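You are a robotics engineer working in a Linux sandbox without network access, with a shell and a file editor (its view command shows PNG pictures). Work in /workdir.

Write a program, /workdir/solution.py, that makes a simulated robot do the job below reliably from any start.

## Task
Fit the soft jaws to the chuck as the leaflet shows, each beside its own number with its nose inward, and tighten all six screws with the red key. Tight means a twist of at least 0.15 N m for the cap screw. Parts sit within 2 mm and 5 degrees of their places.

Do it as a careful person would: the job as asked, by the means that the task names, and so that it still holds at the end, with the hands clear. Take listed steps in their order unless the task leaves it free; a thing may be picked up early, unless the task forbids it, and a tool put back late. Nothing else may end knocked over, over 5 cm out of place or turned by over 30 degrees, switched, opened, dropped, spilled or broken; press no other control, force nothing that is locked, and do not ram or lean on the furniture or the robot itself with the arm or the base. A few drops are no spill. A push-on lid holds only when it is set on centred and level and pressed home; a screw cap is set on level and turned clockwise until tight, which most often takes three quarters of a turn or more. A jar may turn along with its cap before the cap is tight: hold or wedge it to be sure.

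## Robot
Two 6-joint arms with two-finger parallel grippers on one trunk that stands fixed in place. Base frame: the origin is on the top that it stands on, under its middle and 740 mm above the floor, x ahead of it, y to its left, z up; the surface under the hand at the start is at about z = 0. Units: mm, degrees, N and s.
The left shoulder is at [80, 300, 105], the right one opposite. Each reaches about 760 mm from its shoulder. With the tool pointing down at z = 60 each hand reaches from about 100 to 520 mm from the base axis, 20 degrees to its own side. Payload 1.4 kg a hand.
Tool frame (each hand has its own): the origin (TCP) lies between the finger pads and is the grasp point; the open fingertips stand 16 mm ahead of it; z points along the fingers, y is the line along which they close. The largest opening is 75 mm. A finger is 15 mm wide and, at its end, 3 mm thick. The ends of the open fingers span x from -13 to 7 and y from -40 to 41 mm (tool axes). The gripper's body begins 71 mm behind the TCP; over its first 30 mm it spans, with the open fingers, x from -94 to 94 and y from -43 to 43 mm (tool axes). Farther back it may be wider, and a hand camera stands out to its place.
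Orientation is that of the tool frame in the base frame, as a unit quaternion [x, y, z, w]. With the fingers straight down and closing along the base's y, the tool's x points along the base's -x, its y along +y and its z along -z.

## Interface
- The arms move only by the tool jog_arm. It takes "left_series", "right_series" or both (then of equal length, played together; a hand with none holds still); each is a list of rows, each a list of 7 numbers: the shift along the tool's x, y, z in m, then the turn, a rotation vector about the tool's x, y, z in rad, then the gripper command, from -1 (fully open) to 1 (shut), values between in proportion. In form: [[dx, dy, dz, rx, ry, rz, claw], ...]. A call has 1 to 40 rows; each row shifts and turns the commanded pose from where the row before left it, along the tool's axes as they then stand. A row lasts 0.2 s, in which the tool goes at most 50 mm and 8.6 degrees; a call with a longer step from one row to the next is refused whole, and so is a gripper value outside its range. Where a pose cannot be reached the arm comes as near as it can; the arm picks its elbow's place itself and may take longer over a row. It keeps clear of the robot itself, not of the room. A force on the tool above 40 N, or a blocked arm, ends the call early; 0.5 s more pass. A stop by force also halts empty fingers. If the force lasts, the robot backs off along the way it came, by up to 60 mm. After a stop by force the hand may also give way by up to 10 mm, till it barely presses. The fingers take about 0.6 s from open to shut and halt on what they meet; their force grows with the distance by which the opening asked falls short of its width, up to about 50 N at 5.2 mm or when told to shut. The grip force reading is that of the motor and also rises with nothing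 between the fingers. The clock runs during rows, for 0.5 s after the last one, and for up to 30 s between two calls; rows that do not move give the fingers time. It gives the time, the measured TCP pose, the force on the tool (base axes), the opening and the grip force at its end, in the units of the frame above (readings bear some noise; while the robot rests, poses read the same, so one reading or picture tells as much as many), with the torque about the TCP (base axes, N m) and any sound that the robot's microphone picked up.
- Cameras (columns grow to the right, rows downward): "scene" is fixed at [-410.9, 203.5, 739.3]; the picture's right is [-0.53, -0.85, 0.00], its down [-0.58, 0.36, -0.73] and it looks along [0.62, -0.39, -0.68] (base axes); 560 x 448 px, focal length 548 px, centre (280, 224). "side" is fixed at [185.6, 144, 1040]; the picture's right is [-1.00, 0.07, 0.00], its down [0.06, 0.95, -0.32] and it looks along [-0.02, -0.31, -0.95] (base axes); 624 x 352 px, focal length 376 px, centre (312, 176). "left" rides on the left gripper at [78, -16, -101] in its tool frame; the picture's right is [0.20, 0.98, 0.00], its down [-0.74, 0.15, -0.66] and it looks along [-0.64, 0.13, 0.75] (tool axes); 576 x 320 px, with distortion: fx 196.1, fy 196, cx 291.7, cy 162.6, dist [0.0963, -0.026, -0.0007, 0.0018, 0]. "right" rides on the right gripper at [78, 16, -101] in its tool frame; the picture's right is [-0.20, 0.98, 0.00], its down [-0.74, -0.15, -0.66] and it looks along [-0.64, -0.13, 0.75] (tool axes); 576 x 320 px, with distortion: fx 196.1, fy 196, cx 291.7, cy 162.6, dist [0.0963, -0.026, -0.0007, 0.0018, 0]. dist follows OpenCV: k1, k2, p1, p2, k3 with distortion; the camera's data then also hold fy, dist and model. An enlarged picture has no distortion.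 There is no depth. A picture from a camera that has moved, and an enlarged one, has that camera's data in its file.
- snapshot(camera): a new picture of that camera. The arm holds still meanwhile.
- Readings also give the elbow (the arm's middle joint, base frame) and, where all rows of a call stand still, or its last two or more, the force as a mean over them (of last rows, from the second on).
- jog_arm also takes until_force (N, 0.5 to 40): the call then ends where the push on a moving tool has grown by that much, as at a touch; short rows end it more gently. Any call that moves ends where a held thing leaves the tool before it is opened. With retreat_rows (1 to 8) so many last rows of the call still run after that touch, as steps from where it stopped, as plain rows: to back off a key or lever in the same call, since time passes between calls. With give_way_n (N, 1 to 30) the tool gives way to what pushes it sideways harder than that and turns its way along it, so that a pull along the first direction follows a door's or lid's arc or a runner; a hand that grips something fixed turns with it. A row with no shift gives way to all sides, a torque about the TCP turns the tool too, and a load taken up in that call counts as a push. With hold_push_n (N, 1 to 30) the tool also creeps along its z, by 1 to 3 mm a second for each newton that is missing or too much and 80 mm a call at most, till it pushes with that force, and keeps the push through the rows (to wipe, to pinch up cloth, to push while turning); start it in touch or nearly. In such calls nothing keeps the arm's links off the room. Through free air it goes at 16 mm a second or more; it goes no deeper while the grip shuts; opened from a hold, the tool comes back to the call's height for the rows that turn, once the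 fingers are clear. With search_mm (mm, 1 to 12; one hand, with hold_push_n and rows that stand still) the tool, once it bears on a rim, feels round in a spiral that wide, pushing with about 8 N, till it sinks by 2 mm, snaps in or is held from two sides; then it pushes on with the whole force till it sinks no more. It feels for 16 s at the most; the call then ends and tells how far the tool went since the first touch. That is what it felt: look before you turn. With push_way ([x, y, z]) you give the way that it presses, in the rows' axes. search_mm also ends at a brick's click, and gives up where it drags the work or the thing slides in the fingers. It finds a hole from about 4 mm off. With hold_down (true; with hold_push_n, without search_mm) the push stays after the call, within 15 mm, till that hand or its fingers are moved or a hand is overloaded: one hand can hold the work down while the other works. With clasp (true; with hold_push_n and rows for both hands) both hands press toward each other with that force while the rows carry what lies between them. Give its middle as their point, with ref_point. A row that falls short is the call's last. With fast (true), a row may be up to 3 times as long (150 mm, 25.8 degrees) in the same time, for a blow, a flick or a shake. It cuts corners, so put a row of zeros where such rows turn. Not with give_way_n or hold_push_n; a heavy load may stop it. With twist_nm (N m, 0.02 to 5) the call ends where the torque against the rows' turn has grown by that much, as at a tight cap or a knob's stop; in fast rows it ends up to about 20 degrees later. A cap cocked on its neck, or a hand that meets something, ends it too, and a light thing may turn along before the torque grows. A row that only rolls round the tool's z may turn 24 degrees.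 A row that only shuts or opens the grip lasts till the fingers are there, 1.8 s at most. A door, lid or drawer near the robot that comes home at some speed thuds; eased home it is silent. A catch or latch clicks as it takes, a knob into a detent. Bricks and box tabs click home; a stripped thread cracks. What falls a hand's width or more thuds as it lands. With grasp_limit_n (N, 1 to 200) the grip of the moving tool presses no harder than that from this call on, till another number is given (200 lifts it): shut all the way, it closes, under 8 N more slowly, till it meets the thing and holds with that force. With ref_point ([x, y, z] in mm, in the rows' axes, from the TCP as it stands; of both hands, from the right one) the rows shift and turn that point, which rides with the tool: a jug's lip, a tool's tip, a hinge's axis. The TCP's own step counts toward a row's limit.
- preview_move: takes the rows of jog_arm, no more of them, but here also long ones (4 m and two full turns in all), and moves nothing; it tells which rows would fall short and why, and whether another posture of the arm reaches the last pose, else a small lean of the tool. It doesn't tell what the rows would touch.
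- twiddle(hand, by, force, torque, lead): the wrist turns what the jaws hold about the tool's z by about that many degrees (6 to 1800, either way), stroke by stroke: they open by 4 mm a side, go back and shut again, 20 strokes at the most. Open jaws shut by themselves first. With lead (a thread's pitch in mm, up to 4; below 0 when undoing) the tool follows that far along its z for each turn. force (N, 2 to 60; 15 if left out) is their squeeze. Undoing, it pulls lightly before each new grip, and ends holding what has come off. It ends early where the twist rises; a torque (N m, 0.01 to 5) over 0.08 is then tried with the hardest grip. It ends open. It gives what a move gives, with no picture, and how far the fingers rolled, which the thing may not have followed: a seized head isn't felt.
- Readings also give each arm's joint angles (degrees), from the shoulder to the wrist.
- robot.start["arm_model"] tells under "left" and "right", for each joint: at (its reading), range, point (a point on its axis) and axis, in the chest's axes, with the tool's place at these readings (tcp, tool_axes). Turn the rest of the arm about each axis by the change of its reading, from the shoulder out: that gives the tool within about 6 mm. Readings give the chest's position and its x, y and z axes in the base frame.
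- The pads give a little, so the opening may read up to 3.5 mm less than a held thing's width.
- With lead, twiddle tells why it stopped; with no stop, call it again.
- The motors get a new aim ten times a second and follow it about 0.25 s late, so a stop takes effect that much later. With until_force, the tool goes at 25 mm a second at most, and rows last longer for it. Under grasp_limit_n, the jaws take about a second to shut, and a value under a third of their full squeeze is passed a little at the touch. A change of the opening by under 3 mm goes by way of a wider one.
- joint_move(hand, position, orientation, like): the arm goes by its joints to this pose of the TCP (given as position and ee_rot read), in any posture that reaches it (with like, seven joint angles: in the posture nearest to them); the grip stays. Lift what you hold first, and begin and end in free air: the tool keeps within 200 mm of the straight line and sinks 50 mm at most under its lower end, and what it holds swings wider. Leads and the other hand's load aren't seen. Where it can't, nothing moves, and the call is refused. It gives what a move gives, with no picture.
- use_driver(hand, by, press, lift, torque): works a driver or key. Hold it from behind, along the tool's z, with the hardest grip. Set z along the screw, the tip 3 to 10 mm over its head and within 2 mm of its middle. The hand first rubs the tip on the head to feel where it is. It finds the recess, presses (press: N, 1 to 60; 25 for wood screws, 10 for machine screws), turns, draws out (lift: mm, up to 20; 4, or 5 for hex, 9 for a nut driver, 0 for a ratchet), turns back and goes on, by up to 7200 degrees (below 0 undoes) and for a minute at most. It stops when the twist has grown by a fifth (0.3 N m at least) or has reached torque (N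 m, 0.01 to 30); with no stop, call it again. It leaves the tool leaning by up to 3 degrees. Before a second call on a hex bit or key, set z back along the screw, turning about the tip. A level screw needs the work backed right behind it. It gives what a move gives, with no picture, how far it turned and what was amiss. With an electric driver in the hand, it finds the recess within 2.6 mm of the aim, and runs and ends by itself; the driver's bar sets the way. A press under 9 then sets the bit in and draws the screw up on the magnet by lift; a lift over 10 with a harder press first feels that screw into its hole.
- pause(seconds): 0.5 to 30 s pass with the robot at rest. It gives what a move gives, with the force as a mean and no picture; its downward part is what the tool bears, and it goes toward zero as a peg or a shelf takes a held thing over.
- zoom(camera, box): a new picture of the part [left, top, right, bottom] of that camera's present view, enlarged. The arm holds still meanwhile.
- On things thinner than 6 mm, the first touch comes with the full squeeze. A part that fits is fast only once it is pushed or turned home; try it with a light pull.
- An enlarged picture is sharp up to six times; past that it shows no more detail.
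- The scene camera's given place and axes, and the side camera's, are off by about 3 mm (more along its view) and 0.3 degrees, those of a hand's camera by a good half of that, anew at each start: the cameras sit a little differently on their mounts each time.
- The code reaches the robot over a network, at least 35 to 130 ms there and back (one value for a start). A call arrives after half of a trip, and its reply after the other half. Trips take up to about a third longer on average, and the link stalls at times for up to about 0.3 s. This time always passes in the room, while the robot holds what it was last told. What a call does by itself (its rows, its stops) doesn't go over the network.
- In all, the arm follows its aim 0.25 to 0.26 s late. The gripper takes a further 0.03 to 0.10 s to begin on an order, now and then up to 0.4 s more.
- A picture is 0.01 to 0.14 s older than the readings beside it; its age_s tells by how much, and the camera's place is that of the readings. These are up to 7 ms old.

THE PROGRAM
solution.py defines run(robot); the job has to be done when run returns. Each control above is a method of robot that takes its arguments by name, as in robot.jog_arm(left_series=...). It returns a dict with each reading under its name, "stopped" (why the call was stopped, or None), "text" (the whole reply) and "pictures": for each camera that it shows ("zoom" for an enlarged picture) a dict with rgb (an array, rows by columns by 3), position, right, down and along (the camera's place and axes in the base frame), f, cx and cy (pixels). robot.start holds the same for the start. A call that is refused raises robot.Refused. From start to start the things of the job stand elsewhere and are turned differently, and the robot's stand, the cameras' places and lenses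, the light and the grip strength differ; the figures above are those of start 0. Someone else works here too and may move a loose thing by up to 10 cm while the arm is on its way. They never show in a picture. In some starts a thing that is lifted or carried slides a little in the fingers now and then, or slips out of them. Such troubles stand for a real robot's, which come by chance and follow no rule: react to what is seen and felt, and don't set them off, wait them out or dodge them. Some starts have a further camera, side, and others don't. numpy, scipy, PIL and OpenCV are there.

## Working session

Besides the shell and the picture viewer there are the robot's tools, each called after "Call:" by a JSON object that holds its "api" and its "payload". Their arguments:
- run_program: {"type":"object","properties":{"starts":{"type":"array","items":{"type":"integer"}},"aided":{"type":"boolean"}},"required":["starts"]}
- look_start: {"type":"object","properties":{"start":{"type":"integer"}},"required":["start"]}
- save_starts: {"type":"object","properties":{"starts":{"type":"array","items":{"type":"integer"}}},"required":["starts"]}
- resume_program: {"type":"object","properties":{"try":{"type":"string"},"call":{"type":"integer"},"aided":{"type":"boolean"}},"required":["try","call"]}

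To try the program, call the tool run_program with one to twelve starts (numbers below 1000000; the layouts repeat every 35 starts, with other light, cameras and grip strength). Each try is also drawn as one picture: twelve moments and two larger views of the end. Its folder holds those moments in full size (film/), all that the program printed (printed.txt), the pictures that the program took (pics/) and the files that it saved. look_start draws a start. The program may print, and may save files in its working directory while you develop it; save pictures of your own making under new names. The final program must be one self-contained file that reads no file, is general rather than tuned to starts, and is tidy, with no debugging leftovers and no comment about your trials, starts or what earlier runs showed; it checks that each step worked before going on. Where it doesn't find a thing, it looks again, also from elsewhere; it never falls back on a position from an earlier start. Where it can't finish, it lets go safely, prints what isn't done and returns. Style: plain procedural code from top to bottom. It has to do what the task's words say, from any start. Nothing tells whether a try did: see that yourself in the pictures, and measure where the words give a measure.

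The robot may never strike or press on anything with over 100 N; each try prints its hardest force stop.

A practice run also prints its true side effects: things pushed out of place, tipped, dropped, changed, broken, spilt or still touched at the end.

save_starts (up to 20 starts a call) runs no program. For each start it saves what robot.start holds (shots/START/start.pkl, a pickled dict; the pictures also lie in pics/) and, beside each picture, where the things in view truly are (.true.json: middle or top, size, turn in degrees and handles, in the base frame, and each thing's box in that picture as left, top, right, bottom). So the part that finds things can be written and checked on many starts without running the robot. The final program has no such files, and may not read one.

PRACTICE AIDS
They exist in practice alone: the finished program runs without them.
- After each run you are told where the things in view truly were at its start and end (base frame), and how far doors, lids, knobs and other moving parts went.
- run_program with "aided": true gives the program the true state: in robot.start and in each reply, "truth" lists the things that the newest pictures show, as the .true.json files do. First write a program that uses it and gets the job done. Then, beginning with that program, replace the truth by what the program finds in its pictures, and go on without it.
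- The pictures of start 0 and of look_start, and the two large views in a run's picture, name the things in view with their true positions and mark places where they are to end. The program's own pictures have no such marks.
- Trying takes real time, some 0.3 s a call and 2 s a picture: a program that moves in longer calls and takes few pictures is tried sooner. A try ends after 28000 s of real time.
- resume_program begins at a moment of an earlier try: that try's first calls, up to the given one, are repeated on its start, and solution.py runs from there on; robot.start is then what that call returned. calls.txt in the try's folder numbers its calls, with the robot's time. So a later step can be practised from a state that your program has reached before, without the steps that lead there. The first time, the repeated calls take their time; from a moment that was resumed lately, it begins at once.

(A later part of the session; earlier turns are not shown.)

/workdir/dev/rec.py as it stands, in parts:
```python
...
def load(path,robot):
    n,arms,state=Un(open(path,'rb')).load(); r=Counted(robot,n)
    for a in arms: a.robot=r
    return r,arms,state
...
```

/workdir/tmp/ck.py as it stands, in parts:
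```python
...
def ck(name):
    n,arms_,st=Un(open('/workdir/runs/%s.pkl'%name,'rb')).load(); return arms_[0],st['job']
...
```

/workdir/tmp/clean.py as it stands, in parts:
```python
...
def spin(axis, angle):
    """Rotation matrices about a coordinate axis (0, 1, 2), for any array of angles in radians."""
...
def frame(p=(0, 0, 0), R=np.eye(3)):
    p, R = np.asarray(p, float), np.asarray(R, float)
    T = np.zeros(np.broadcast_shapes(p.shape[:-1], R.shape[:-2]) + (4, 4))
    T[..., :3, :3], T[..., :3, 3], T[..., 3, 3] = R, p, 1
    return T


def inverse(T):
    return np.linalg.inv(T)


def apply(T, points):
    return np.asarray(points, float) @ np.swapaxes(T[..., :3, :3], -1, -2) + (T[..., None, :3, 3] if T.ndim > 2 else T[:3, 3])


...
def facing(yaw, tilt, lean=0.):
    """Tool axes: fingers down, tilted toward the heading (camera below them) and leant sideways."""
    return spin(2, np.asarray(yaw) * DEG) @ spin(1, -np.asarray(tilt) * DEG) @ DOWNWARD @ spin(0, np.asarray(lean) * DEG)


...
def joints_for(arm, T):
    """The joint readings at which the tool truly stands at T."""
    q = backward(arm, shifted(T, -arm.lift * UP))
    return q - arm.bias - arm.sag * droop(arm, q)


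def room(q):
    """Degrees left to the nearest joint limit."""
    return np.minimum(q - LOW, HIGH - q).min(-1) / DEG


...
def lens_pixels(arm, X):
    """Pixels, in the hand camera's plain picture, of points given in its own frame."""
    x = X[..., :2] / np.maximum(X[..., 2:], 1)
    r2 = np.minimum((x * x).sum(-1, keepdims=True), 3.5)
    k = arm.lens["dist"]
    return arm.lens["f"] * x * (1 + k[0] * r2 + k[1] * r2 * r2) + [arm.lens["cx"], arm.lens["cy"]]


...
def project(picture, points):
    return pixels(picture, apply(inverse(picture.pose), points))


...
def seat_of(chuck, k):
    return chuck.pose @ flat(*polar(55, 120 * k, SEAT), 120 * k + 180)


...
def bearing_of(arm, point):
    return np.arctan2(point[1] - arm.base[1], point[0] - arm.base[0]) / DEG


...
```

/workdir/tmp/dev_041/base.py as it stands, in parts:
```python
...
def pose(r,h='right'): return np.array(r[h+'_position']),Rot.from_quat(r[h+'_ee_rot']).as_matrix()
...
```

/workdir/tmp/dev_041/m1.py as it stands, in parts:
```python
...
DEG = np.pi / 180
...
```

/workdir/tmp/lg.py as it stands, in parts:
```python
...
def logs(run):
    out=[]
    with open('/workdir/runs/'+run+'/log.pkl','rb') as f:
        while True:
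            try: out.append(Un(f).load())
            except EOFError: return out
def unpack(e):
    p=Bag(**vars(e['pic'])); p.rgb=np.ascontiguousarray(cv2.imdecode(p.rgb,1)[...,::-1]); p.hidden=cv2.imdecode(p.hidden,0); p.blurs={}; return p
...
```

```bash
cd /workdir; cat dev/m8.py dev/m9.py
```

```text
from m7 import *

# ---------------------------------------------------------------- the jaws


def jaw_grips():
    """Poses of a jaw in the tool's frame: held by its sides, nose out or in, the hand tilted or not."""
    yaw, tilt = grid((0, 180), (0, 8, -8, 16, -16, 24, 32, 40))
    return inverse(frame((4, 0, 24), facing(yaw, tilt))), np.abs(tilt) / 100


def rate_jaw_grips(arm, jaw, poses, grips):
    """The merit of each grip at each of these poses of the jaw."""
    tools = (poses[:, None] @ inverse(grips)).reshape(-1, 4, 4)
    return merit(*rate_stack(arm, tools, (0, 45), 46, [jaw])).reshape(len(poses), -1)


def find_jaws(right, chuck):
    """Look for the missing jaws where one was last seen, then round the chuck, with either hand."""
    if len(of_kind(right, "jaw")) == 3 or "jaw" in right.hints and survey(right, right.hints.pop("jaw"), 200, spot_jaws, 3):
        return
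    if not survey(right, chuck.pose[:3, 3], 480, spot_jaws, 9):
        park(right)
        try:
            survey(right.other, np.r_[right.other.base, 0] / 3 + [50, 0, 0], 330, spot_jaws, 7)
        finally:
            park(right.other)


def take_jaw(arm, jaw, grip):
    travel(arm, shifted(jaw.pose @ inverse(grip), 50 * UP))
    set_gap(arm, 46)
    picture = view(arm, box_about(middle_of(jaw), 50, -15, 15), 4)
    found = locate(picture, jaw, [jaw.pose @ flat(0, 0, 0, yaw) for yaw in (-10, 0, 10)], 25, (20, 20, 8, 3, 3, 8))
    dbg("jaw hover", round(found.share, 2), found.count, between(jaw.pose, found.pose) / D6)
    if found.share < .62 or found.count < 45:
        lose(arm, jaw, "isn't where it was seen")
    jaw.pose = flat(*apply(found.pose, 24 * UP) - 24 * UP, yaw_of(found.pose))
    T = jaw.pose @ inverse(grip)
    if merit(*rate_stack(arm, T[None], (0, 20), 40, [jaw]))[0] < 0:
        raise Trouble("the jaw can't be gripped that way")
    glide(arm, shifted(T, 28 * UP))
    heed(arm, .6)
    glide(arm, shifted(T, 8 * UP), 6)
    glide(arm, T, 3)
    close_on(arm, jaw, jaw.pose, (22, 29))
    jaw.stood = flat(*tip_of(arm), yaw_of(jaw.pose))
    glide(arm, shifted(T, 45 * UP))
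    check_load(arm)
    slid = between(inverse(grip), inverse(arm.grip))
    if np.linalg.norm(slid[:3]) > 9 or np.linalg.norm(slid[3:]) > 12 * DEG:
        set_down(arm, jaw.stood)
        raise Trouble("a jaw slid in the fingers")


def shift_jaw(arm, right, jaw, seat):
    """Move a jaw to a place from which the right hand can take it to its seat, or at least take it."""
    grips, awkward = jaw_grips()
    here, there = rate_jaw_grips(arm, jaw, jaw.pose[None], grips)[0] - awkward, rate_jaw_grips(right, jaw, seat[None], grips)[0]
    if here.max() < 0:
        raise Trouble("a jaw is out of reach")
    x, y = grid(range(120, 341, 44), range(-160, 161, 40))
    spots, others = np.c_[x, y, 0 * x], [t for t in arm.things if t is not jaw]
    spots = spots[distance(spots + 15 * UP, others) > 62]
    best = (0., None, None)
    for spot in spots[np.argsort(np.linalg.norm(spots - (jaw.pose[:3, 3] + (200, -20, 0)) / 2, axis=1))][:14]:
        poses = frame(spot, spin(2, np.arange(0, 360, 20) * DEG))
        put = np.minimum(rate_jaw_grips(arm, jaw, poses, grips[here > 0]), here[here > 0])
        again = rate_jaw_grips(right, jaw, poses, grips)
        merits = np.minimum(put.max(1), again.max(1)) + np.maximum(np.minimum(again, there).max(1), 0)
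        k = np.argmax(merits)
        if merits[k] > best[0]:
            best = merits[k], poses[k], grips[here > 0][np.argmax(put[k])]
        if best[0] > 3:
            break
    dbg("shift", arm.hand, best[0], None if best[1] is None else (best[1][:3, 3], yaw_of(best[1])))
    if best[1] is None:
        raise Trouble("there is no place to turn a jaw round")
    take_jaw(arm, jaw, best[2])
    set_down(arm, best[1])


def seat_jaw(arm, chuck):
    """Lower the held jaw on to its tongue, and see that it sits."""
    jaw = arm.held
    travel(arm, shifted(seat_of(chuck, jaw.number), 25 * UP) @ inverse(arm.grip))
    check_load(arm)
    jaw.pose = held_pose(arm)
    picture, found = sight(arm, chuck, 5, of_kind(arm, "jaw"))
    dbg("chuck", round(found.share, 2), found.count, between(chuck.pose, found.pose) / D6)
    seat = seat_of(found if found.share > .6 and found.count > 50 else chuck, jaw.number)
    place, yaw = seat[:3, 3], yaw_of(seat)
    steer(arm, [station(place + z * UP, yaw) for z in (20, 14, 9)])
    settle(arm, flat(*place + 8 * UP, yaw) @ inverse(arm.grip), arm.grip[:3, 3])
    steer(arm, [station(place + z * UP, yaw, push) for z, push in ((6, 0), (4, 0), (2, 0), (0, 1), (0, 4), (0, 7), (0, 7))])
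    dbg("   down", between(seat, held_pose(arm)) / D6)
    for k in range(4):
        phase = 30 * np.arange(12 * k + 1, 12 * k + 13)
        steer(arm, [station(place + polar((1.5 + k) * np.sin(a * DEG), yaw + a / 2.6), yaw + (1 + k) * np.sin(1.5 * a * DEG), 8) for a in phase])
        dbg("   rubbed", between(seat, held_pose(arm)) / D6)
        if tip_of(arm)[2] < place[2] + 1.2:
            break
    steer(arm, [station(tip_of(arm), yaw, 1)])
    let_go(arm, 42)
    glide(arm, shifted(aimed_pose(arm), 35 * UP))
    on_jaw, on_chuck = sight(arm, jaw, 5)[1], sight(arm, chuck, 5, of_kind(arm, "jaw"))[1]
    miss = between(seat_of(on_chuck, jaw.number), on_jaw.pose) / [1, 1, 1, DEG, DEG, DEG]
    dbg("seated", round(on_jaw.share, 2), round(on_chuck.share, 2), miss)
    if on_jaw.share < .55:
        lose(arm, jaw, "isn't seen on its seat")
    if (np.abs(miss) > (2, 1.5, 2, 3, 3, 3)).any():
        jaw.pose = on_jaw.pose
        raise Trouble("a jaw doesn't sit")
    jaw.pose, jaw.placed = seat_of(chuck, jaw.number), True


def fit_a_jaw(right, chuck):
    """Bring one jaw a step nearer to its seat."""
    if not right.held:
        find_jaws(right, chuck)
        grips, awkward = jaw_grips()
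        loose = [jaw for jaw in of_kind(right, "jaw") if not jaw.placed]
        if not loose:
            raise Trouble("a jaw isn't found")
        merits = np.array([rate_jaw_grips(right, jaw, np.array([jaw.pose, seat_of(chuck, jaw.number)]), grips) - awkward for jaw in loose])
        both, pick = merits.min(1), merits[:, 0].max(1)
        dbg("jaw merits", [j.number for j in loose], both.max(1), pick)
        jaw = loose[np.argmax(np.maximum(both.max(1), pick - 5))]
        if pick.max() < 0:
            return fetch_jaw(right.other, jaw, seat_of(chuck, jaw.number))
        if both.max() < 0:
            return shift_jaw(right, right, jaw, seat_of(chuck, jaw.number))
        take_jaw(right, jaw, grips[np.argmax(both[np.argmax(both.max(1))])])
    seat_jaw(right, chuck)


def fetch_jaw(left, jaw, seat):
    """The left hand brings over a jaw that the right one can't take."""
    park(left.other)
    if len(left.samples) < 3:
        survey(left, jaw.pose[:3, 3], 90, lambda *_: True, 1)
        picture, found = sight(left, jaw, 45)
        dbg("left sight", found.share, found.count, between(jaw.pose, found.pose) / D6)
        if found.share > .55:
            note_sighting(left, picture, found)
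            calibrate(left, jaw, 0)
        calibrate_on(left, jaw, 0, (20, 0, 95), 6)
    try:
        shift_jaw(left, left.other, jaw, seat)
    finally:
        if left.held:
            set_down(left, jaw.stood)
        park(left)
from m8 import *

# ---------------------------------------------------------------- the screws

COUNTERBORE = 6.8


def screw_hold(angle, askew=0, shank=False):
    """The tool's pose in a screw's frame when the fingertips hold its head or shank, at this angle to its axis."""
    R = facing(0, angle) @ spin(2, askew * DEG)
    return frame([0, 0, 9 if shank else 31.5] - R @ [0, 0, 12.5 if shank else 11], R)


def plan_put(arm, hole, hold):
    """The best yaw at which to bring a screw so held into this hole: (merit, yaw)."""
    turns = np.arange(-150, 151, 10)
    yaws = bearing_of(arm, mouth_of(hole)) + turns
    poses = frame(mouth_of(hole), spin(2, yaws * DEG)) @ hold
    across = np.abs(np.sin((yaws - yaw_of(hole.jaw.pose)) * DEG))
    merits = merit(*rate_stack(arm, poses, (18, -20), 20, [hole.jaw]), (12, 8)) - np.abs(turns) / 600 - across / 5
    return merits.max(), yaws[np.argmax(merits)]


def plan_pick(arm, screw, hole):
    """The best way to take this screw, for that hole if one is given: (merit, its pose turned to the hand, hold, opening)."""
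    poses, best = screw.pose @ frame(R=spin(2, np.arange(0, 360, 7.5) * DEG)), (-5., None, None, None)
    for_hole = grid((False,), (10, 20, 0, 30, 40, 50, 60, 70, -15, -30, -40, -50, -60), (0,))
    anyhow = grid((False, True), (-50, 45, 25, 5, -30, 90, 100, 75, 115, 60, 130, -90, -105, -75, -120), (0, 20, -20, 38, -38))
    for shank, angle, askew in zip(*(for_hole if hole else anyhow)):
        hold = screw_hold(angle, askew, shank)
        awkward = abs(angle - 10) / 100 if hole else abs(askew) / 70 + .7 * (abs(angle) > 50) + .3 * shank
        put = -9 if 2 - awkward < best[0] or shank and abs(abs(angle) - 95) > 30 else plan_put(arm, hole, hold)[0] if hole else 2
        for gap in np.array([30, 22]) - 7 * shank if put - awkward > best[0] else ():
            tools = poses @ hold
            aside = np.abs(joints_for(arm, tools)[:, 5]) / DEG / 500 + 2 * np.abs(tools[:, 2, 1]) + (30 - gap) / 60
            merits = np.minimum(merit(*rate_stack(arm, tools, (0, 40), gap, [screw], -8), (10, 8)) - aside, put) - awkward
            if merits.max() > best[0]:
                best = merits.max(), poses[np.argmax(merits)], hold, gap
    return best


def inspect_screw(arm, screw, hover):
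    """Look at a screw from aside and from the hover pose, and make out anew how it rests."""
    point, pictures = middle_of(screw), []
    sides = frame(point, spin(2, np.array([50, -50, 35, -35, 20, -20]) * DEG)) @ frame(15 * UP - point) @ hover
    spare, free = rate(arm, sides)
    for T in list(sides[(spare > 1) & (free > 10)][:1]) + [hover]:
        travel(arm, T)
        pictures.append(screw_view(arm, point, 30))
    seen = make_out_screw(arm, pictures, point, 16) or make_out_screw(arm, pictures[:1], point, 16)
    if not seen or distance(middle_of(seen), [s for s in of_kind(arm, "screw") if s is not screw]) < 2:
        lose(arm, screw, "isn't where it was seen")
    vars(screw).update(vars(seen))


def take_screw(arm, screw, hole):
    for _ in range(3):
        merit_of_it, pose, hold, gap = plan_pick(arm, screw, hole)
        if pose is None:
            lose(arm, screw, "is out of reach")
        dbg("pick", round(merit_of_it, 2), pose[:3, 3], joints_for(arm, pose @ hold) / DEG, "angle", round(np.arcsin(hold[0, 2]) / DEG), gap)
        set_gap(arm, 44)
        inspect_screw(arm, screw, shifted(pose @ hold, 45 * UP))
        bend = np.cross(pose[:3, 2], screw.pose[:3, 2])
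        if np.linalg.norm(bend) < 14 * DEG and pose[:3, 2] @ screw.pose[:3, 2] > 0:
            pose = frame(screw.pose[:3, 3], turn(bend) @ pose[:3, :3])
            if merit(*rate_stack(arm, (pose @ hold)[None], (0, 20), gap - 4, [screw], -10))[0] > 0:
                break
    else:
        raise Trouble("a screw can't be gripped")
    T = pose @ hold
    set_gap(arm, gap)
    glide(arm, shifted(T, 16 * UP))
    settle(arm, shifted(T, 16 * UP), (0, 0, 11), 1.)
    glide(arm, T, 3)
    dbg("at grasp", between(T, true_pose(arm)) / D6)
    close_on(arm, screw, pose, (9.3, 14.5) if hole else (4, 16.5))
    arm.grip = inverse(frame(hold[:3, 3] + (inverse(pose) @ true_pose(arm) - hold)[:3, 3] * [1, 0, 1], hold[:3, :3]))
    glide(arm, shifted(T, 45 * UP))
    vars(screw).update(vars(make_screw(pose)))
    check_load(arm)


def peck_in(arm, floor, yaw):
    """Set the tip on the floor of the counterbore, each time where the hole is likeliest to be, till it goes in."""
    ray = unit(tip_of(arm) - (true_pose(arm) @ arm.mount)[:3, 3])
    errors = arm.dice.normal(0, .7, (1500, 3)) + arm.dice.normal(0, 1.3, (1500, 1)) * ray
    near = np.linalg.norm(errors[:300, None, :2] - errors[:, :2], axis=2) < 1
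    belief, drift = np.ones(len(errors)), np.zeros(3)
    for k in range(9):
        guess = floor - np.r_[errors[np.argmax(near @ belief), :2], belief @ errors[:, 2] / belief.sum()]
        spot = guess - drift
        steer(arm, straight(arm, spot[2] + 3.5, yaw))
        settle(arm, flat(*spot + 3.5 * UP, yaw) @ inverse(arm.grip), arm.grip[:3, 3], .6, 2)
        above = tip_of(arm)  # DBG
        steer(arm, [station(spot + z * UP, yaw, push) for z, push in ((2, 0), (.5, 1), (0, 4), (0, 7), (0, 7))])
        tip = tip_of(arm)
        dbg("   peck", k, *[spin(2, -yaw * DEG) @ (p - floor) for p in (guess, above, tip)])
        if goes_on_down(arm, spot[2], yaw):
            return True
        miss = tip + errors - floor
        belief *= (np.exp(-(miss[:, 2] / 1.2) ** 2 / (k + 1)) + .02) * np.where(np.hypot(miss[:, 0], miss[:, 1]) < 1, .2, 1)
        drift += .4 * np.clip(tip - guess, -1, 1) * [1, 1, 0]
    return False


def hole_is_empty(arm, hole):
    """Whether a picture from here shows the hole without a screw's head; None if it doesn't tell."""
    picture, on_jaw = sight(arm, hole.jaw, 7, of_kind(arm, "screw"))
    head = make_screw(on_jaw.pose @ frame((hole.x, 0, 31.3 + PROUD - SCREW)), SCREW - PROUD)
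    found = locate(prepare(picture, arm.mount), head, [head.pose], 1, (.5, .5, 2, 1, 1, 1), False)
    dbg("   in hole", round(on_jaw.share, 2), on_jaw.count, between(hole.jaw.pose, on_jaw.pose) / D6, round(found.share, 2), found.count, (inverse(on_jaw.pose) @ found.pose)[:3, 3], darkness(picture, head))
    if on_jaw.share > .7 and on_jaw.count > 35:
        return bool(found.share < .5 or darkness(picture, head) > .55)


def check_hole(arm, hole):
    """See that the screw is in its hole; where that is in doubt, look from elsewhere."""
    verdicts = [hole_is_empty(arm, hole)]
    if verdicts[0] is not False:
        poses, q = viewpoints(arm, mouth_of(hole), (25, 0, 55), range(-90, 91, 15), (0, 10, 20, 30, 40), (-12, 0, 12), 10)
        for T in spread_out(arm, poses, q, 3) if len(q) else ():
            if False not in verdicts:
                travel(arm, T)
                verdicts.append(hole_is_empty(arm, hole))
    if False not in verdicts and True in verdicts:
        screw, hole.screw = hole.screw, None
        lose(arm, screw, "isn't in its hole")


def put_screw(arm, hole):
    """Feel the held screw into its hole, let it drop home and see that it is there."""
    screw, jaw = arm.held, hole.jaw
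    worth, yaw = plan_put(arm, hole, inverse(arm.grip))
    travel(arm, flat(*mouth_of(hole) + 18 * UP, yaw) @ inverse(arm.grip))
    check_load(arm)
    screw.pose = held_pose(arm)
    found = sight(arm, jaw, 6, of_kind(arm, "screw"))[1]
    dbg("jaw", round(worth, 2), round(found.share, 2), found.count, between(jaw.pose, found.pose) / D6, "yaw", round(wrap(yaw - yaw_of(jaw.pose))))
    mouth = apply(found.pose, (hole.x, 0, 30)) if found.share > .6 and found.count > 40 else mouth_of(hole)
    steer(arm, [station(mouth + z * UP, yaw) for z in (13, 8, 4)])
    settle(arm, flat(*mouth + 4 * UP, yaw) @ inverse(arm.grip), arm.grip[:3, 3])
    if not peck_in(arm, mouth - COUNTERBORE * UP, yaw):
        steer(arm, straight(arm, mouth[2] + 18, yaw))
        raise Trouble("a screw doesn't find its hole")
    steer(arm, straight(arm, mouth[2] - 19, yaw))
    dbg("   release", spin(2, -yaw * DEG) @ (tip_of(arm) - mouth))
    let_go(arm, 21)
    vars(screw).update(vars(make_screw(frame(mouth_of(hole) + (PROUD - SCREW) * UP), SCREW - PROUD)))
    screw.placed, hole.screw = True, screw
    glide(arm, shifted(aimed_pose(arm), 20 * UP))
    set_gap(arm, 44)
    check_hole(arm, hole)


def lay_screw(arm):
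    """Put the held screw down in the open: standing if it is held from above, else lying with its head toward the robot."""
    spots = np.r_[arm.base, 0] + polar(*grid(range(305, 441, 45), range(-25, 46, 7)))
    spots = spots[np.argsort(np.linalg.norm(spots - tip_of(arm), axis=1) / 12 - distance(spots, [t for t in arm.things if t is not arm.held]))][:10]
    way = inverse(arm.grip)[:3, 2]
    turned, lying = spin(2, -np.arctan2(way[1], way[0])), way[2] > -.6
    rest = frame(6 * UP, spin(1, 86 * DEG) @ turned) @ frame(-17.5 * UP) if lying else frame(R=turned)
    k, yaw = grid(range(len(spots)), range(-180, 180, 15))
    tools = frame(spots[k.astype(int)], spin(2, (bearing_of(arm, spots.T)[k.astype(int)] + yaw) * DEG)) @ rest @ inverse(arm.grip)
    merits = merit(*rate_stack(arm, tools, (0, 40), 24, [], -8)) + lying * np.minimum(np.abs(yaw), 165) / 50 - k / 12
    dbg("lay screw", merits.max(), yaw[np.argmax(merits)], tools[np.argmax(merits)][:3, 3])
    if merits.max() < -4:
        raise Trouble("there is no place to put a screw down")
    T = tools[np.argmax(merits)]
    if not lying:
        return set_down(arm, T @ arm.grip)
    travel(arm, shifted(T, 40 * UP))
    glide(arm, shifted(T, 10 * UP))
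    glide(arm, T, 2.5)
    let_go(arm, 24)
    glide(arm, shifted(T, 40 * UP))


def find_screws(arm, chuck):
    """Look for the missing screws where one was last seen, then all about."""
    if "screw" not in arm.hints or not survey(arm, arm.hints.pop("screw"), 200, spot_screws, 4):
        survey(arm, np.mean([t.pose[:3, 3] for t in of_kind(arm, "chuck", "block")], 0), 430, spot_screws, 12)


def set_a_screw(arm, chuck, holes):
    """Bring one screw a step nearer to the first of these holes that it can be brought to."""
    if not arm.held:
        if len(of_kind(arm, "screw")) < 6:
            find_screws(arm, chuck)
        loose = [screw for screw in of_kind(arm, "screw") if not screw.placed]
        if not loose:
            raise Trouble("a screw isn't found")
        for purpose in holes + [None]:
            merits = [plan_pick(arm, screw, purpose)[0] + arm.dice.uniform(0, .2) for screw in loose]
            if max(merits) > -4:
                break
        take_screw(arm, loose[np.argmax(merits)], purpose)
        holes = [purpose] + holes if purpose else []
    arm.held.tries += 1
    for hole in holes if arm.held.tries < 4 else ():
        if plan_put(arm, hole, inverse(arm.grip))[0] > -5:
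            return put_screw(arm, hole)
    lay_screw(arm)


def list_holes(arm, jaws):
    """The six holes, first those that take a screw from the fewest sides."""
    holes = [Bag(jaw=jaw, x=x, screw=None, turned=0., tight=False, tries=0) for jaw in jaws for x in (HOLE, -HOLE)]
    return sorted(holes, key=lambda hole: sum(plan_put(arm, hole, screw_hold(angle))[0] for angle in (-60, -50, -40, 60)))
```

View /workdir/start0/pics/000_scene.png

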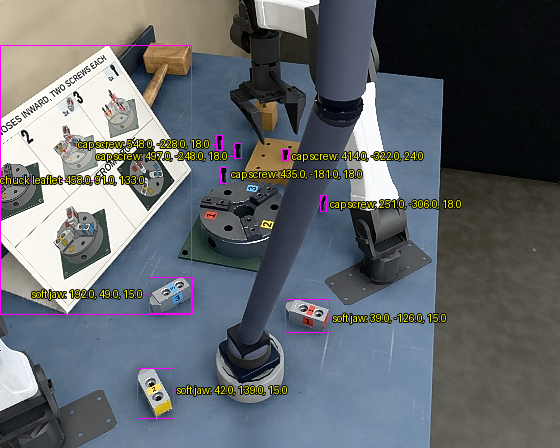

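```bash
cd /workdir; ls runs | tail -30; ls runs/042_start106 | head -50; cat tmp/lg.py tmp/ck.py tmp/build.py tmp/ed.py
```

```text
028_start5
029_start36
029_start46
030_start35
030_start36
030_start46
030_start62
031_start35
032_start35
033_start35
034_start35
035_start35
035_start36
035_start46
035_start62
036_start46
037_start46
038_start46
039_start46
040_start46
041_start43
041_start56
041_start71
041_start97
042_start106
042_start132
042_start38
042_start70
042_start78
042_start91
calls.txt
dbg.txt
film
film.png
log.pkl
pics
printed.txt
s0.pkl
s1.pkl
s10.pkl
s11.pkl
s12.pkl
s13.pkl
s14.pkl
s15.pkl
s16.pkl
s17.pkl
s18.pkl
s19.pkl
s2.pkl
s20.pkl
s21.pkl
s22.pkl
s23.pkl
s24.pkl
s25.pkl
s26.pkl
s27.pkl
s3.pkl
s4.pkl
s5.pkl
s6.pkl
s7.pkl
s8.pkl
s9.pkl
solution.py
trace.txt
from fake import *
import sys
from rec import Un
def logs(run):
    out=[]
    with open('/workdir/runs/'+run+'/log.pkl','rb') as f:
        while True:
            try: out.append(Un(f).load())
            except EOFError: return out
def unpack(e):
    p=Bag(**vars(e['pic'])); p.rgb=np.ascontiguousarray(cv2.imdecode(p.rgb,1)[...,::-1]); p.hidden=cv2.imdecode(p.hidden,0); p.blurs={}; return p
def show(sel,cols=3):
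    mont([draw(unpack(e),[(e['pose'],e['outline'])] if e['outline'] is not None else [],text='%d %s %.2f'%(e['call'],e['tag'],e.get('share',0)),gamma=.75) for e in sel],'/workdir/tmp/a.jpg',cols,min(576,1750//cols))
if __name__=='__main__':
    # usage: lg.py RUN "cond on c (call), t (tag), s (share)" cols
    sel=[e for e in logs(sys.argv[1]) if eval(sys.argv[2],dict(c=e['call'],t=e['tag'],s=e.get('share',0)))]
    print(len(sel)); show(sel[:20],int(sys.argv[3]) if len(sys.argv)>3 else 3)
from lg import *
from rec import *
def ck(name):
    n,arms_,st=Un(open('/workdir/runs/%s.pkl'%name,'rb')).load(); return arms_[0],st['job']
def who(A,q,gap=46,skip=()):
    out={}; all_=list(A.things)
    for t in all_:
        if any(t is s for s in skip): continue
        out[t.kind+str(len(out))]=round(float(min(distance(apply(true_pose(A,q),hand_beads(A,gap)[:,:3]),[t])-hand_beads(A,gap)[:,3]).min() if 0 else (distance(apply(true_pose(A,q),hand_beads(A,gap)[:,:3]),[t])-hand_beads(A,gap)[:,3]).min()))
    o=arm_as_thing(A.other)
    for k,s in enumerate(o.solids): out['other%d'%k]=round(float((distance(apply(true_pose(A,q),hand_beads(A,gap)[:,:3]),[Bag(pose=o.pose,solids=[s])])-hand_beads(A,gap)[:,3]).min()))
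    return {k:v for k,v in out.items() if v<60}
"""build.py clean | build.py dbg "<drive arguments>" [extra code file]"""
import re,sys,ast
def merged():
    parts=[]
    for k in range(1,11):
        s=open('/workdir/dev/m%d.py'%k).read()
        parts.append(re.sub(r'^from m\d+ import \*\n+','',s).strip('\n'))
    return '\n\n\n'.join(parts)+'\n'
s=merged()
if sys.argv[1]=='clean':
    s=''.join(l for l in s.splitlines(True) if '# DBG' not in l and not l.strip().startswith('dbg('))
    s=open('/workdir/dev/head.txt').read()+s
    out=sys.argv[2] if len(sys.argv)>2 else '/workdir/solution.py'
else:
    s+='\n\n'+open('/workdir/dev/rec.py').read().replace('from m10 import *\n','')
    if len(sys.argv)>3: s+='\n'+open(sys.argv[3]).read()
    s+='\ndef run(robot): drive(robot,%s)\n'%sys.argv[2]
    out='/workdir/solution.py'
ast.parse(s); open(out,'w').write(s); print(out,len(s.splitlines()),'lines')
import re
def sub(f,a,b,n=1):
    f='/workdir/dev/'+f+'.py'; s=open(f).read(); assert a in s,(f,a); open(f,'w').write(s.replace(a,b) if n==0 else s.replace(a,b,n))
def swap(f,name,new):
    f='/workdir/dev/'+f+'.py'; s=open(f).read(); m=re.search(r'^def %s\(.*?(?=^def |^# ---|\Z)'%name,s,re.S|re.M); assert m,name
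    open(f,'w').write((s[:m.start()]+(new.strip('\n')+'\n\n\n' if new else '')+s[m.end():]).rstrip('\n')+'\n')
```

```bash
cd /workdir/tmp; cat fake.py | head -60; cat > k5.py <<'E'
from ck import *
for name in ('042_start106/s15','042_start78/s14','042_start91/s14','042_start132/s15','035_start35/s13','035_start46/s13','035_start62/s13','035_start36/s13','041_start43/s8','041_start56/s8','041_start71/s8','041_start97/s8'):
    try: A,job=ck(name)
    except Exception as e: print(name,e); continue
    print(name,'chuck',job.chuck.pose[:2,3].round(),'r',np.linalg.norm(job.chuck.pose[:2,3]-A.base).round(),'bias',(A.bias/DEG).round(1))
    for tilt in (25,35,40,45,50,55):
        R=facing(0,tilt); hold=frame([-12,0,99]-R@[0,0,-6],R); grip=inverse(hold)
        u=lens_pixels(A,apply(inverse(A.mount)@grip,np.zeros(3)))
        out=[]
        for k in range(3):
            for x in (-13,13):
                head=apply(seat_of(job.chuck,k),(x,0,36.5))
                yaws=bearing_of(A,head)+np.arange(-120,121)
                sp=room(joints_for(A,frame(head,spin(2,yaws*DEG))@hold))
                ok=sp>-1.5
                best=0;c=0
                for o in ok: c=c+1 if o else 0; best=max(best,c)
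                out.append(best)
        print('  tilt',tilt,'tip px',u.round(),out)
E
python k5.py
```

```text
import sys,pickle; sys.path.insert(0,'/workdir/dev')
from dbg import *
from m5 import *
def arms(s=0):
    r=Bag(start=pickle.load(open(f'/workdir/shots/{s}/start.pkl','rb')))
    A=make_arm(r,'right'); L=make_arm(r,'left'); A.other,L.other=L,A; A.things=L.things=[make_mast()]
    L.q=joints_for(L,frame(np.r_[L.base,0]+polar(170,60,185),facing(60,10)))
    return A,L
042_start106/s15 chuck [ 356. -144.] r 335.0 bias [ 0.  -0.2 -0.5 -1.7  0.2  1.8]
  tilt 25 tip px [284.  65.] [120, 129, 141, 141, 139, 139]
  tilt 35 tip px [279.  46.] [135, 139, 143, 143, 143, 143]
  tilt 40 tip px [277.  36.] [139, 141, 141, 143, 143, 143]
  tilt 45 tip px [274.  25.] [141, 143, 141, 141, 143, 143]
  tilt 50 tip px [271.  14.] [141, 143, 139, 141, 143, 143]
  tilt 55 tip px [267.   3.] [143, 143, 135, 139, 141, 141]
042_start78/s14 chuck [ 413. -217.] r 362.0 bias [-0.  -0.4 -0.1  2.1  0.1 -1.1]
  tilt 25 tip px [284.  62.] [117, 129, 153, 151, 139, 141]
  tilt 35 tip px [279.  42.] [135, 141, 151, 151, 145, 147]
  tilt 40 tip px [277.  31.] [139, 143, 149, 149, 147, 147]
  tilt 45 tip px [274.  20.] [141, 145, 147, 149, 147, 147]
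  tilt 50 tip px [270.   9.] [143, 145, 145, 147, 147, 147]
  tilt 55 tip px [267.  -3.] [143, 145, 143, 145, 145, 145]
042_start91/s14 chuck [ 237. -351.] r 184.0 bias [ 0.  -0.5 -0.7  2.6  0.6  0.4]
  tilt 25 tip px [285.  63.] [149, 143, 95, 107, 123, 123]
  tilt 35 tip px [280.  44.] [145, 139, 89, 101, 117, 117]
  tilt 40 tip px [277.  33.] [143, 135, 81, 95, 113, 113]
  tilt 45 tip px [274.  23.] [139, 131, 73, 87, 107, 107]
  tilt 50 tip px [271.  11.] [135, 127, 63, 79, 101, 99]
  tilt 55 tip px [267.  -0.] [131, 121, 49, 69, 95, 93]
042_start132/s15 chuck [ 428. -209.] r 379.0 bias [ 0.  -0.3  0.  -1.9 -2.4  0.5]
  tilt 25 tip px [285.  61.] [99, 113, 139, 137, 125, 127]
  tilt 35 tip px [280.  41.] [123, 131, 143, 143, 137, 137]
  tilt 40 tip px [277.  31.] [131, 135, 143, 143, 139, 141]
  tilt 45 tip px [274.  20.] [135, 139, 143, 143, 141, 141]
  tilt 50 tip px [271.   8.] [137, 141, 141, 143, 143, 143]
  tilt 55 tip px [267.  -4.] [139, 141, 139, 141, 143, 143]
035_start35/s13 chuck [ 260. -141.] r 256.0 bias [ 0.   0.2 -0.3  4.7 -0.   2.4]
  tilt 25 tip px [285.  66.] [159, 161, 155, 157, 159, 159]
  tilt 35 tip px [280.  47.] [157, 157, 145, 149, 149, 151]
  tilt 40 tip px [277.  37.] [155, 155, 141, 145, 145, 147]
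  tilt 45 tip px [274.  27.] [153, 151, 135, 139, 141, 143]
  tilt 50 tip px [271.  16.] [151, 149, 131, 135, 137, 137]
  tilt 55 tip px [268.   5.] [147, 145, 125, 129, 131, 133]
035_start46/s13 chuck [ 248. -104.] r 271.0 bias [-0.   0.4 -0.4 -1.4 -2.4 -0.9]
  tilt 25 tip px [284.  62.] [137, 141, 137, 137, 135, 137]
  tilt 35 tip px [279.  42.] [143, 143, 135, 137, 135, 137]
  tilt 40 tip px [276.  32.] [143, 143, 133, 135, 133, 135]
  tilt 45 tip px [273.  21.] [143, 143, 131, 133, 131, 133]
  tilt 50 tip px [270.   9.] [143, 141, 129, 131, 129, 131]
  tilt 55 tip px [266.  -3.] [141, 139, 125, 127, 125, 127]
035_start62/s13 chuck [ 428. -209.] r 379.0 bias [ 0.  -0.4  0.3 -2.1 -2.4  0.2]
  tilt 25 tip px [286.  60.] [99, 113, 139, 137, 125, 127]
  tilt 35 tip px [281.  39.] [125, 131, 143, 143, 137, 137]
  tilt 40 tip px [278.  28.] [131, 135, 143, 143, 139, 141]
  tilt 45 tip px [275.  17.] [135, 139, 143, 143, 141, 141]
  tilt 50 tip px [271.   5.] [137, 141, 141, 143, 143, 143]
  tilt 55 tip px [268.  -8.] [139, 141, 141, 141, 143, 143]
035_start36/s13 chuck [ 357. -144.] r 335.0 bias [ 0.   0.   0.2 -2.1  0.2  1.5]
  tilt 25 tip px [284.  64.] [121, 129, 141, 141, 139, 139]
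  tilt 35 tip px [279.  45.] [135, 139, 143, 143, 143, 143]
  tilt 40 tip px [277.  35.] [139, 141, 141, 143, 143, 143]
  tilt 45 tip px [274.  24.] [141, 143, 141, 143, 143, 143]
  tilt 50 tip px [271.  13.] [141, 143, 139, 141, 143, 143]
  tilt 55 tip px [267.   2.] [143, 143, 135, 139, 141, 141]
041_start43/s8 chuck [ 413. -217.] r 362.0 bias [-0.  -0.5  0.1  1.9  0.1 -1. ]
  tilt 25 tip px [286.  60.] [117, 129, 153, 151, 141, 141]
  tilt 35 tip px [281.  40.] [135, 141, 151, 151, 147, 147]
  tilt 40 tip px [278.  29.] [139, 143, 149, 149, 147, 147]
  tilt 45 tip px [276.  18.] [141, 145, 147, 149, 147, 147]
  tilt 50 tip px [272.   6.] [143, 145, 145, 147, 147, 147]
  tilt 55 tip px [269.  -6.] [143, 145, 143, 145, 147, 147]
041_start56/s8 chuck [ 237. -351.] r 184.0 bias [-0.  -0.2 -0.2  2.8  0.6  0.5]
  tilt 25 tip px [285.  61.] [151, 145, 97, 109, 125, 124]
  tilt 35 tip px [280.  41.] [145, 139, 89, 101, 119, 117]
  tilt 40 tip px [277.  30.] [143, 135, 83, 95, 113, 113]
  tilt 45 tip px [275.  20.] [139, 131, 73, 89, 107, 107]
  tilt 50 tip px [271.   8.] [135, 127, 63, 79, 101, 101]
  tilt 55 tip px [268.  -4.] [131, 123, 51, 70, 95, 93]
041_start71/s8 chuck [ 356. -144.] r 335.0 bias [ 0.  -0.4 -0.1 -1.8  0.3  1.6]
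  tilt 25 tip px [284.  62.] [121, 129, 141, 141, 139, 139]
  tilt 35 tip px [279.  42.] [135, 139, 143, 143, 143, 143]
  tilt 40 tip px [276.  31.] [139, 141, 141, 143, 143, 143]
  tilt 45 tip px [273.  20.] [141, 143, 141, 141, 143, 143]
  tilt 50 tip px [270.   8.] [141, 143, 139, 141, 143, 143]
  tilt 55 tip px [266.  -4.] [143, 143, 135, 139, 141, 141]
041_start97/s8 chuck [ 428. -209.] r 379.0 bias [-0.  -0.5  0.3 -2.2 -2.4  0.6]
  tilt 25 tip px [283.  65.] [99, 113, 139, 137, 125, 127]
  tilt 35 tip px [278.  46.] [125, 131, 143, 143, 137, 137]
  tilt 40 tip px [275.  36.] [131, 135, 143, 143, 139, 141]
  tilt 45 tip px [272.  25.] [135, 139, 143, 143, 141, 141]
  tilt 50 tip px [269.  14.] [137, 141, 141, 143, 143, 143]
  tilt 55 tip px [265.   3.] [139, 141, 139, 141, 143, 143]
```

```bash
cd /workdir/tmp; ls ../shots | tr '\n' ' '; ls ../shots/1 ../shots/1/pics; python lg.py 042_start106 "t=='key' and 545<c<600" 3; cat ../runs/042_start106/dbg.txt | sed -n '/== step 16/,/== step 18/p' | head -80
```

```text
0 1 10 11 12 13 14 15 16 17 18 19 2 20 21 22 23 24 25 26 27 28 29 3 30 31 32 33 34 4 5 6 7 8 9 ../shots/1:
pics
start.pkl

../shots/1/pics:
000_left.json
000_left.png
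000_left.true.json
000_right.json
000_right.png
000_right.true.json
000_scene.json
000_scene.png
000_scene.true.json
000_side.json
000_side.png
000_side.true.json
8
== step 16 call 423 at 603 s cpu 55 sim 623
key hover 0.0 55.0 0.9484536082474226 92 [ 6.02  1.5  -2.04 -0.39  0.1  -0.65] [1.57 0.19 0.31 0.12 0.29 0.18]
grasp key 17.3 52.8
in hand 0.93 84 [ 0.2  -0.09 -1.79 -0.75  1.85 -0.16] gap 17.3
      crept [ 0.    1.23 -1.8 ]
plan strokes 120 18.573407568175032
in hand 0.92 78 [ 2.18 -0.05 -0.17  0.21  0.84  0.56] gap 17.3
touch [-4.97 -2.36 -2.98] [0. 0. 0.]
   entry 0 False [-1.38  0.19 -4.37] -66
      hold [-1.5  2.5 -0. ] 2.9
   stroke 54 [-1.03  2.33  0.38] 6.5 1 0.06 False
in hand 0.89 75 [-1.56  0.76 -0.06  0.27  0.22  0.25] gap 17.1
      crept [ 0.62 -0.11 -0.23]
   entry 0 False [-2.83 -2.28  0.35] 0
in hand 0.87 73 [ 0.63  0.01 -0.38  0.19  1.6   0.75] gap 17.1
   entry 1 False [-0.28  0.5  -4.77] 0
   stroke 173 [-0.85  3.23  0.51] 5.9 1 0.06 False
in hand 0.89 75 [-1.32  0.29  0.21 -0.02  0.08  0.01] gap 17.1
      crept [-0.08 -0.11 -0.39]
   entry 0 False [-0.88  0.27 -4.07] 0
   stroke 293 [-0.97  4.08  0.32] 5.5 1 0.03 False
in hand 0.89 75 [-0.5   0.1  -0.29  0.06  0.44  0.15] gap 17.1
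      crept [-0.58 -0.11 -0.68]
   entry 0 False [-0.58  0.37 -4.45] 0
   stroke 413 [-1.2   4.26  0.77] 5.1 1 -0.0 False
in hand 0.89 74 [-0.65  0.09 -0.29  0.07  0.78  0.18] gap 17.1
      crept [-1.22 -0.15 -0.97]
   entry 0 False [-0.67 -0.16 -4.24] 0
   stroke 533 [-1.26  4.4   0.76] 4.7 1 0.02 False
in hand 0.89 73 [-0.47  0.07 -0.2  -0.    0.7   0.15] gap 17.1
      crept [-1.7  -0.07 -1.17]
   entry 0 False [-0.3   0.15 -4.05] 0
   stroke 653 [-1.71  5.49  0.42] 4.4 1 0.1 False
in hand 0.89 73 [-0.62  0.02 -0.26  0.02  1.03  0.2 ] gap 17.1
      crept [-2.32 -0.09 -1.43]
   entry 0 False [-0.21  0.15 -4.41] 0
   stroke 773 [-0.97  4.47  0.81] 3.9 0 0.03 False
in hand 0.91 75 [-0.38  0.04 -0.15  0.01  0.77  0.02] gap 17.1
      crept [-2.7  -0.06 -1.58]
   entry 0 False [-0.04 -0.11 -4.04] 0
   stroke 893 [-1.1   3.98  0.44] 3.6 1 0.06 False
in hand 0.93 76 [-0.77  0.04 -0.34  0.07  1.41  0.14] gap 17.1
      crept [-3.47 -0.14 -1.93]
      hold [-0.6  2.5 -0.4] 2.6
grasp key 17.3 53.0
in hand 0.86 71 [ 0.08  0.03 -0.1   0.32  0.86  0.54] gap 17.3
   entry 0 False [ 0.18 -0.43 -4.22] 0
   stroke 1013 [-1.88  4.46  0.54] 3.2 1 0.07 False
in hand 0.84 70 [-0.55  0.46 -0.31  0.31  1.24  0.3 ] gap 17.1
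      crept [-0.89  0.01 -1.01]
   entry 0 False [ 0.06  0.08 -4.26] 0
   stroke 1133 [-0.77  3.62  0.63] 2.8 0 0.04 False
in hand 0.84 69 [-0.71  0.16 -0.21  0.05  1.12  0.01] gap 17.1
      crept [-1.6   0.08 -1.22]
   entry 0 False [ 0.22  0.18 -4.26] 0
   stroke 1253 [-1.37  4.44  0.58] 2.4 1 0.05 False
in hand 0.83 68 [-0.55  0.07 -0.27  0.03  1.52  0.13] gap 17.1
      crept [-2.15  0.1  -1.48]
   entry 0 False [-0.05  0.01 -4.17] 0
   stroke 1373 [-1.68  4.91  0.48] 2.0 1 0.08 False
in hand 0.87 71 [-0.62  0.1  -0.21  0.07  1.5  -0.15] gap 17.1
      crept [-2.77  0.08 -1.69]
   entry 0 False [ 1.23 -0.13 -1.56] 0
in hand 0.83 67 [ 1.72 -0.29 -2.6  -0.02  2.47  0.22] gap 17.1
   entry 1 False [ 0.57 -1.77  0.79] -66
in hand 0.93 76 [ 1.6  -0.24  0.58 -0.03  1.68  0.36] gap 17.1
   entry 2 False [-4.25 -0.02 -0.55] -67
in hand 0.93 76 [-0.26 -0.01 -0.18  0.    1.88  0.4 ] gap 17.1
   entry 3 True [-5.07 -0.5  -0.83] -66
in hand 0.88 71 [-0.54 -0.05 -0.21 -0.02  2.23  0.49] gap 17.1
   entry 4 False [-4.5  -3.31 -0.77] -67
in hand 0.9 73 [-0.19 -0.05 -0.07 -0.01  2.33  0.46] gap 17.1
   entry 5 True [-4.94 -3.74 -0.73] -66
in hand 0.91 74 [-0.46  0.04 -0.11  0.03  2.55  0.48] gap 17.1
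   entry 6 False [-4.89 -1.28 -0.49] -66
in hand 0.9 72 [-0.66  0.08 -0.19  0.04  2.73  0.46] gap 17.1
TROUBLE the key doesn't find a screw's socket
== step 17 call 554 at 890 s cpu 57 sim 940
      crept [-1.09 -0.4  -4.48]
plan strokes 120 18.889092037652787
```

View /workdir/tmp/a.jpg

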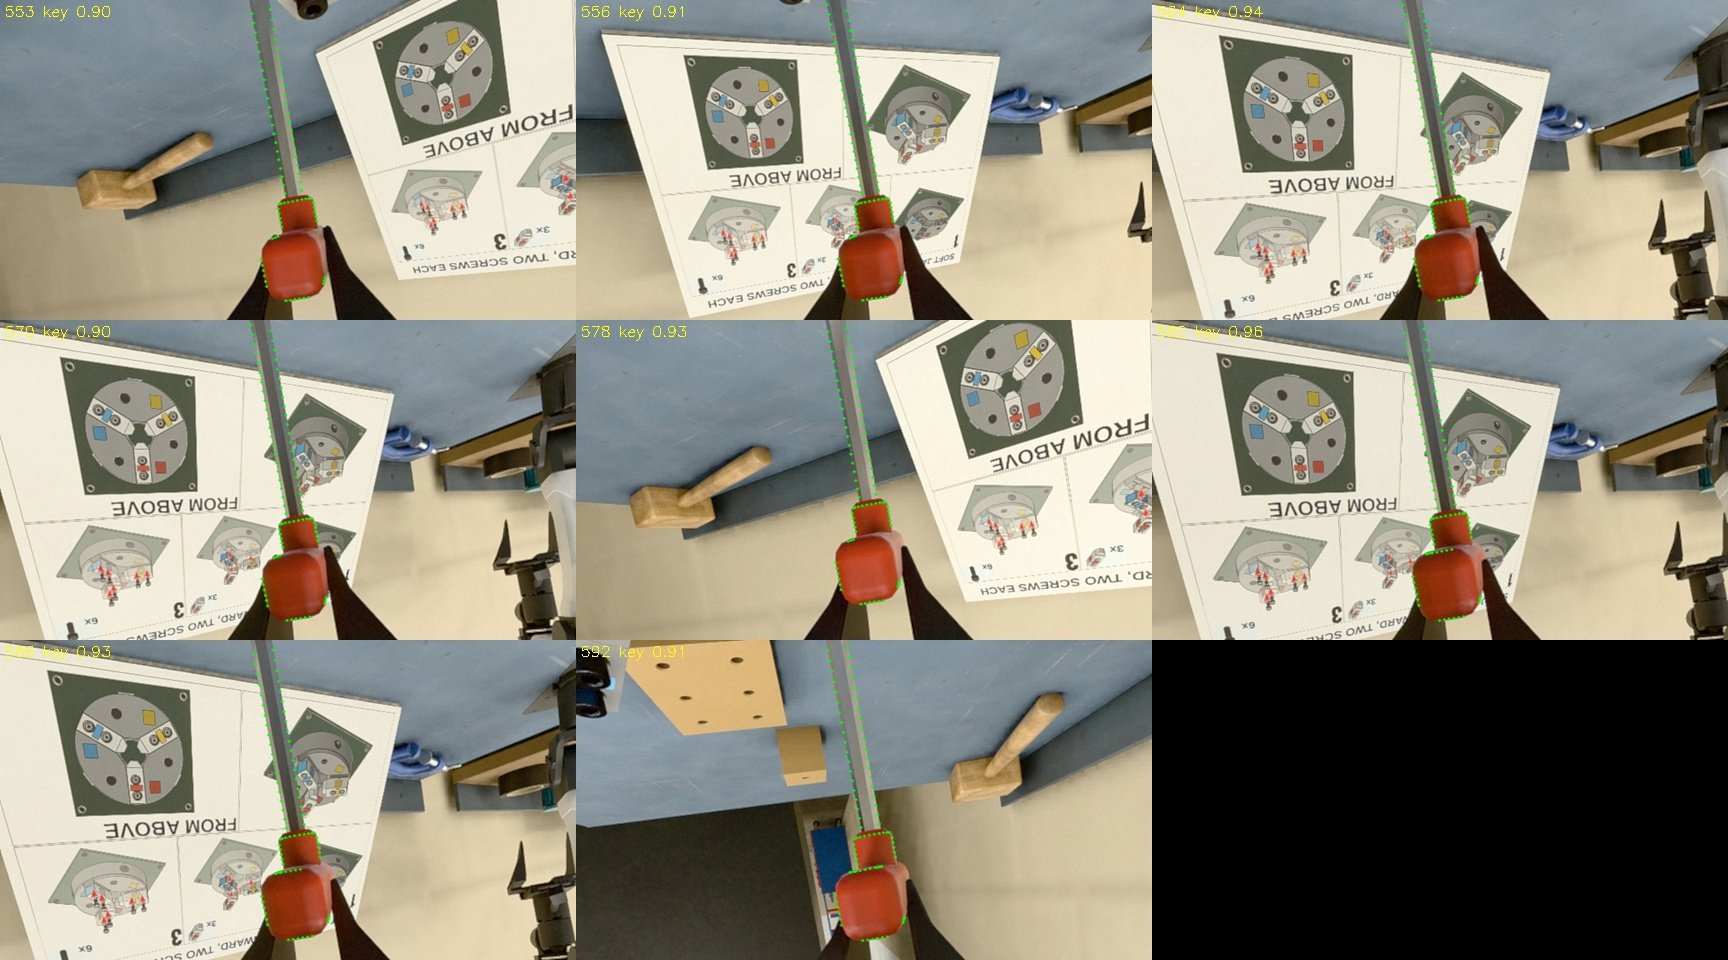

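```bash
cd /workdir/tmp; cat > k6.py <<'E'
from ck import *
import json,glob
for e in [e for e in logs('042_start106') if e['tag']=='key' and 420<e['call']<470][:6]:
    p=unpack(e); print(e['call'],p.rgb.shape,round(p.f),round(p.cx),round(p.cy),project(p,apply(e['pose'],np.array([[0,0,0],[0,0,10],[0,0,20]]))).round().tolist())
A,job=ck('042_start106/s15')
print(json.load(open('/workdir/shots/1/pics/000_scene.true.json')))
E
python k6.py | cut -c1-1800; cat tab.py | head -30
```

```text
426 (320, 576, 3) 486 309 385 [[258.0, -69.0], [263.0, -39.0], [268.0, -10.0]]
431 (320, 576, 3) 341 302 269 [[256.0, -10.0], [261.0, 18.0], [266.0, 46.0]]
433 (320, 576, 3) 347 302 273 [[256.0, -7.0], [261.0, 22.0], [266.0, 50.0]]
445 (320, 576, 3) 348 302 275 [[256.0, -10.0], [261.0, 19.0], [266.0, 47.0]]
449 (320, 576, 3) 348 302 275 [[256.0, -10.0], [261.0, 19.0], [267.0, 48.0]]
453 (320, 576, 3) 350 302 276 [[256.0, -12.0], [261.0, 17.0], [266.0, 46.0]]
{'time_s': 0.0, 'things': [{'name': 'soft jaw', 'centre': [199.0, -69.0, 15.0], 'size': [69.0, 26.0, 30.0], 'yaw': 177.0, 'tilt': 0, 'foot_top_z': [0.0, 30.0], 'box': [201, 298, 220, 333]}, {'name': 'soft jaw', 'centre': [184.0, 120.0, 15.0], 'size': [69.0, 26.0, 30.0], 'yaw': 107.0, 'tilt': 0, 'foot_top_z': [0.0, 30.0], 'box': [106, 308, 134, 330]}, {'name': 'soft jaw', 'centre': [295.0, 20.0, 15.0], 'size': [69.0, 26.0, 30.0], 'yaw': 133.0, 'tilt': 0, 'foot_top_z': [0.0, 30.0], 'box': [157, 267, 190, 296]}, {'name': 'cap screw', 'centre': [439.0, -322.0, 16.0], 'size': [13.0, 13.0, 35.0], 'yaw': -16.0, 'tilt': 35, 'foot_top_z': [-3.0, 35.0]}, {'name': 'cap screw', 'centre': [370.0, -396.0, 18.0], 'size': [13.0, 13.0, 35.0], 'yaw': -167.0, 'tilt': 0, 'foot_top_z': [0.0, 35.0], 'box': [359, 247, 365, 261]}, {'name': 'cap screw', 'centre':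 [433.0, -461.0, 18.0], 'size': [13.0, 13.0, 35.0], 'yaw': 34.0, 'tilt': 0, 'foot_top_z': [0.0, 35.0], 'box': [382, 229, 388, 243]}, {'name': 'cap screw', 'centre': [426.0, -242.0, 18.0], 'size': [13.0, 13.0, 35.0], 'yaw': -93.0, 'tilt': 0, 'foot_top_z': [0.0, 35.0], 'box': [291, 232, 296, 245]}, {'name': 'cap screw', 'centre': [520.0, -286.0, 24.0], 'size': [13.0, 13.0, 35.0], 'yaw': 45.0, 'tilt': 0, 'foot_top_z': [6.0, 41.0], 'box': [307, 206, 312, 215]}, {'name': 'cap screw', 'centre': [646.0, -213.0, 18.0], 'size': [13.0, 13.0, 35.0], 'yaw': -124.0, 'tilt': 0, 'foot_top_z': [0.0, 35.0], 'box': [278, 181, 283, 193]}, {'name': 'chuck leaflet', 'centre': [512.0, 200.0, 133.0], 'size': [420.0, 193.0, 265.0], 'yaw': -40.0, 'tilt': 0, 'foot_top_z': [0.0, 265.0], 'box': [0, 93, 205, 279]}, {'name': 't-handle hex key', 'centre': [651.0, -368.0, 65.0], 'size': [80.0, 18.0, 110.0], 'yaw': -45.0, 'tilt': 0, 'foot_top_z': [10.0, 120.0], 'box': 
import pickle, numpy as np, json, glob
for s in range(35):
    d=pickle.load(open(f'shots/{s}/start.pkl','rb'))
    T={}
    for f in glob.glob(f'shots/{s}/pics/*.true.json'):
        for t in json.load(open(f))['things']:
            T[(t['name'],tuple(t['centre']))]=t
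    print(s,'L',d['left_position'],'R',d['right_position'], d['chest position'])
    by={}
    for (n,c),t in T.items(): by.setdefault(n,[]).append('(%d,%d,%d|%d%s)'%(*c,t['yaw'],'' if t['tilt']==0 else ' t%d'%t['tilt']))
    print('   ',' ; '.join(n[:9]+' '+''.join(v) for n,v in sorted(by.items())))
```

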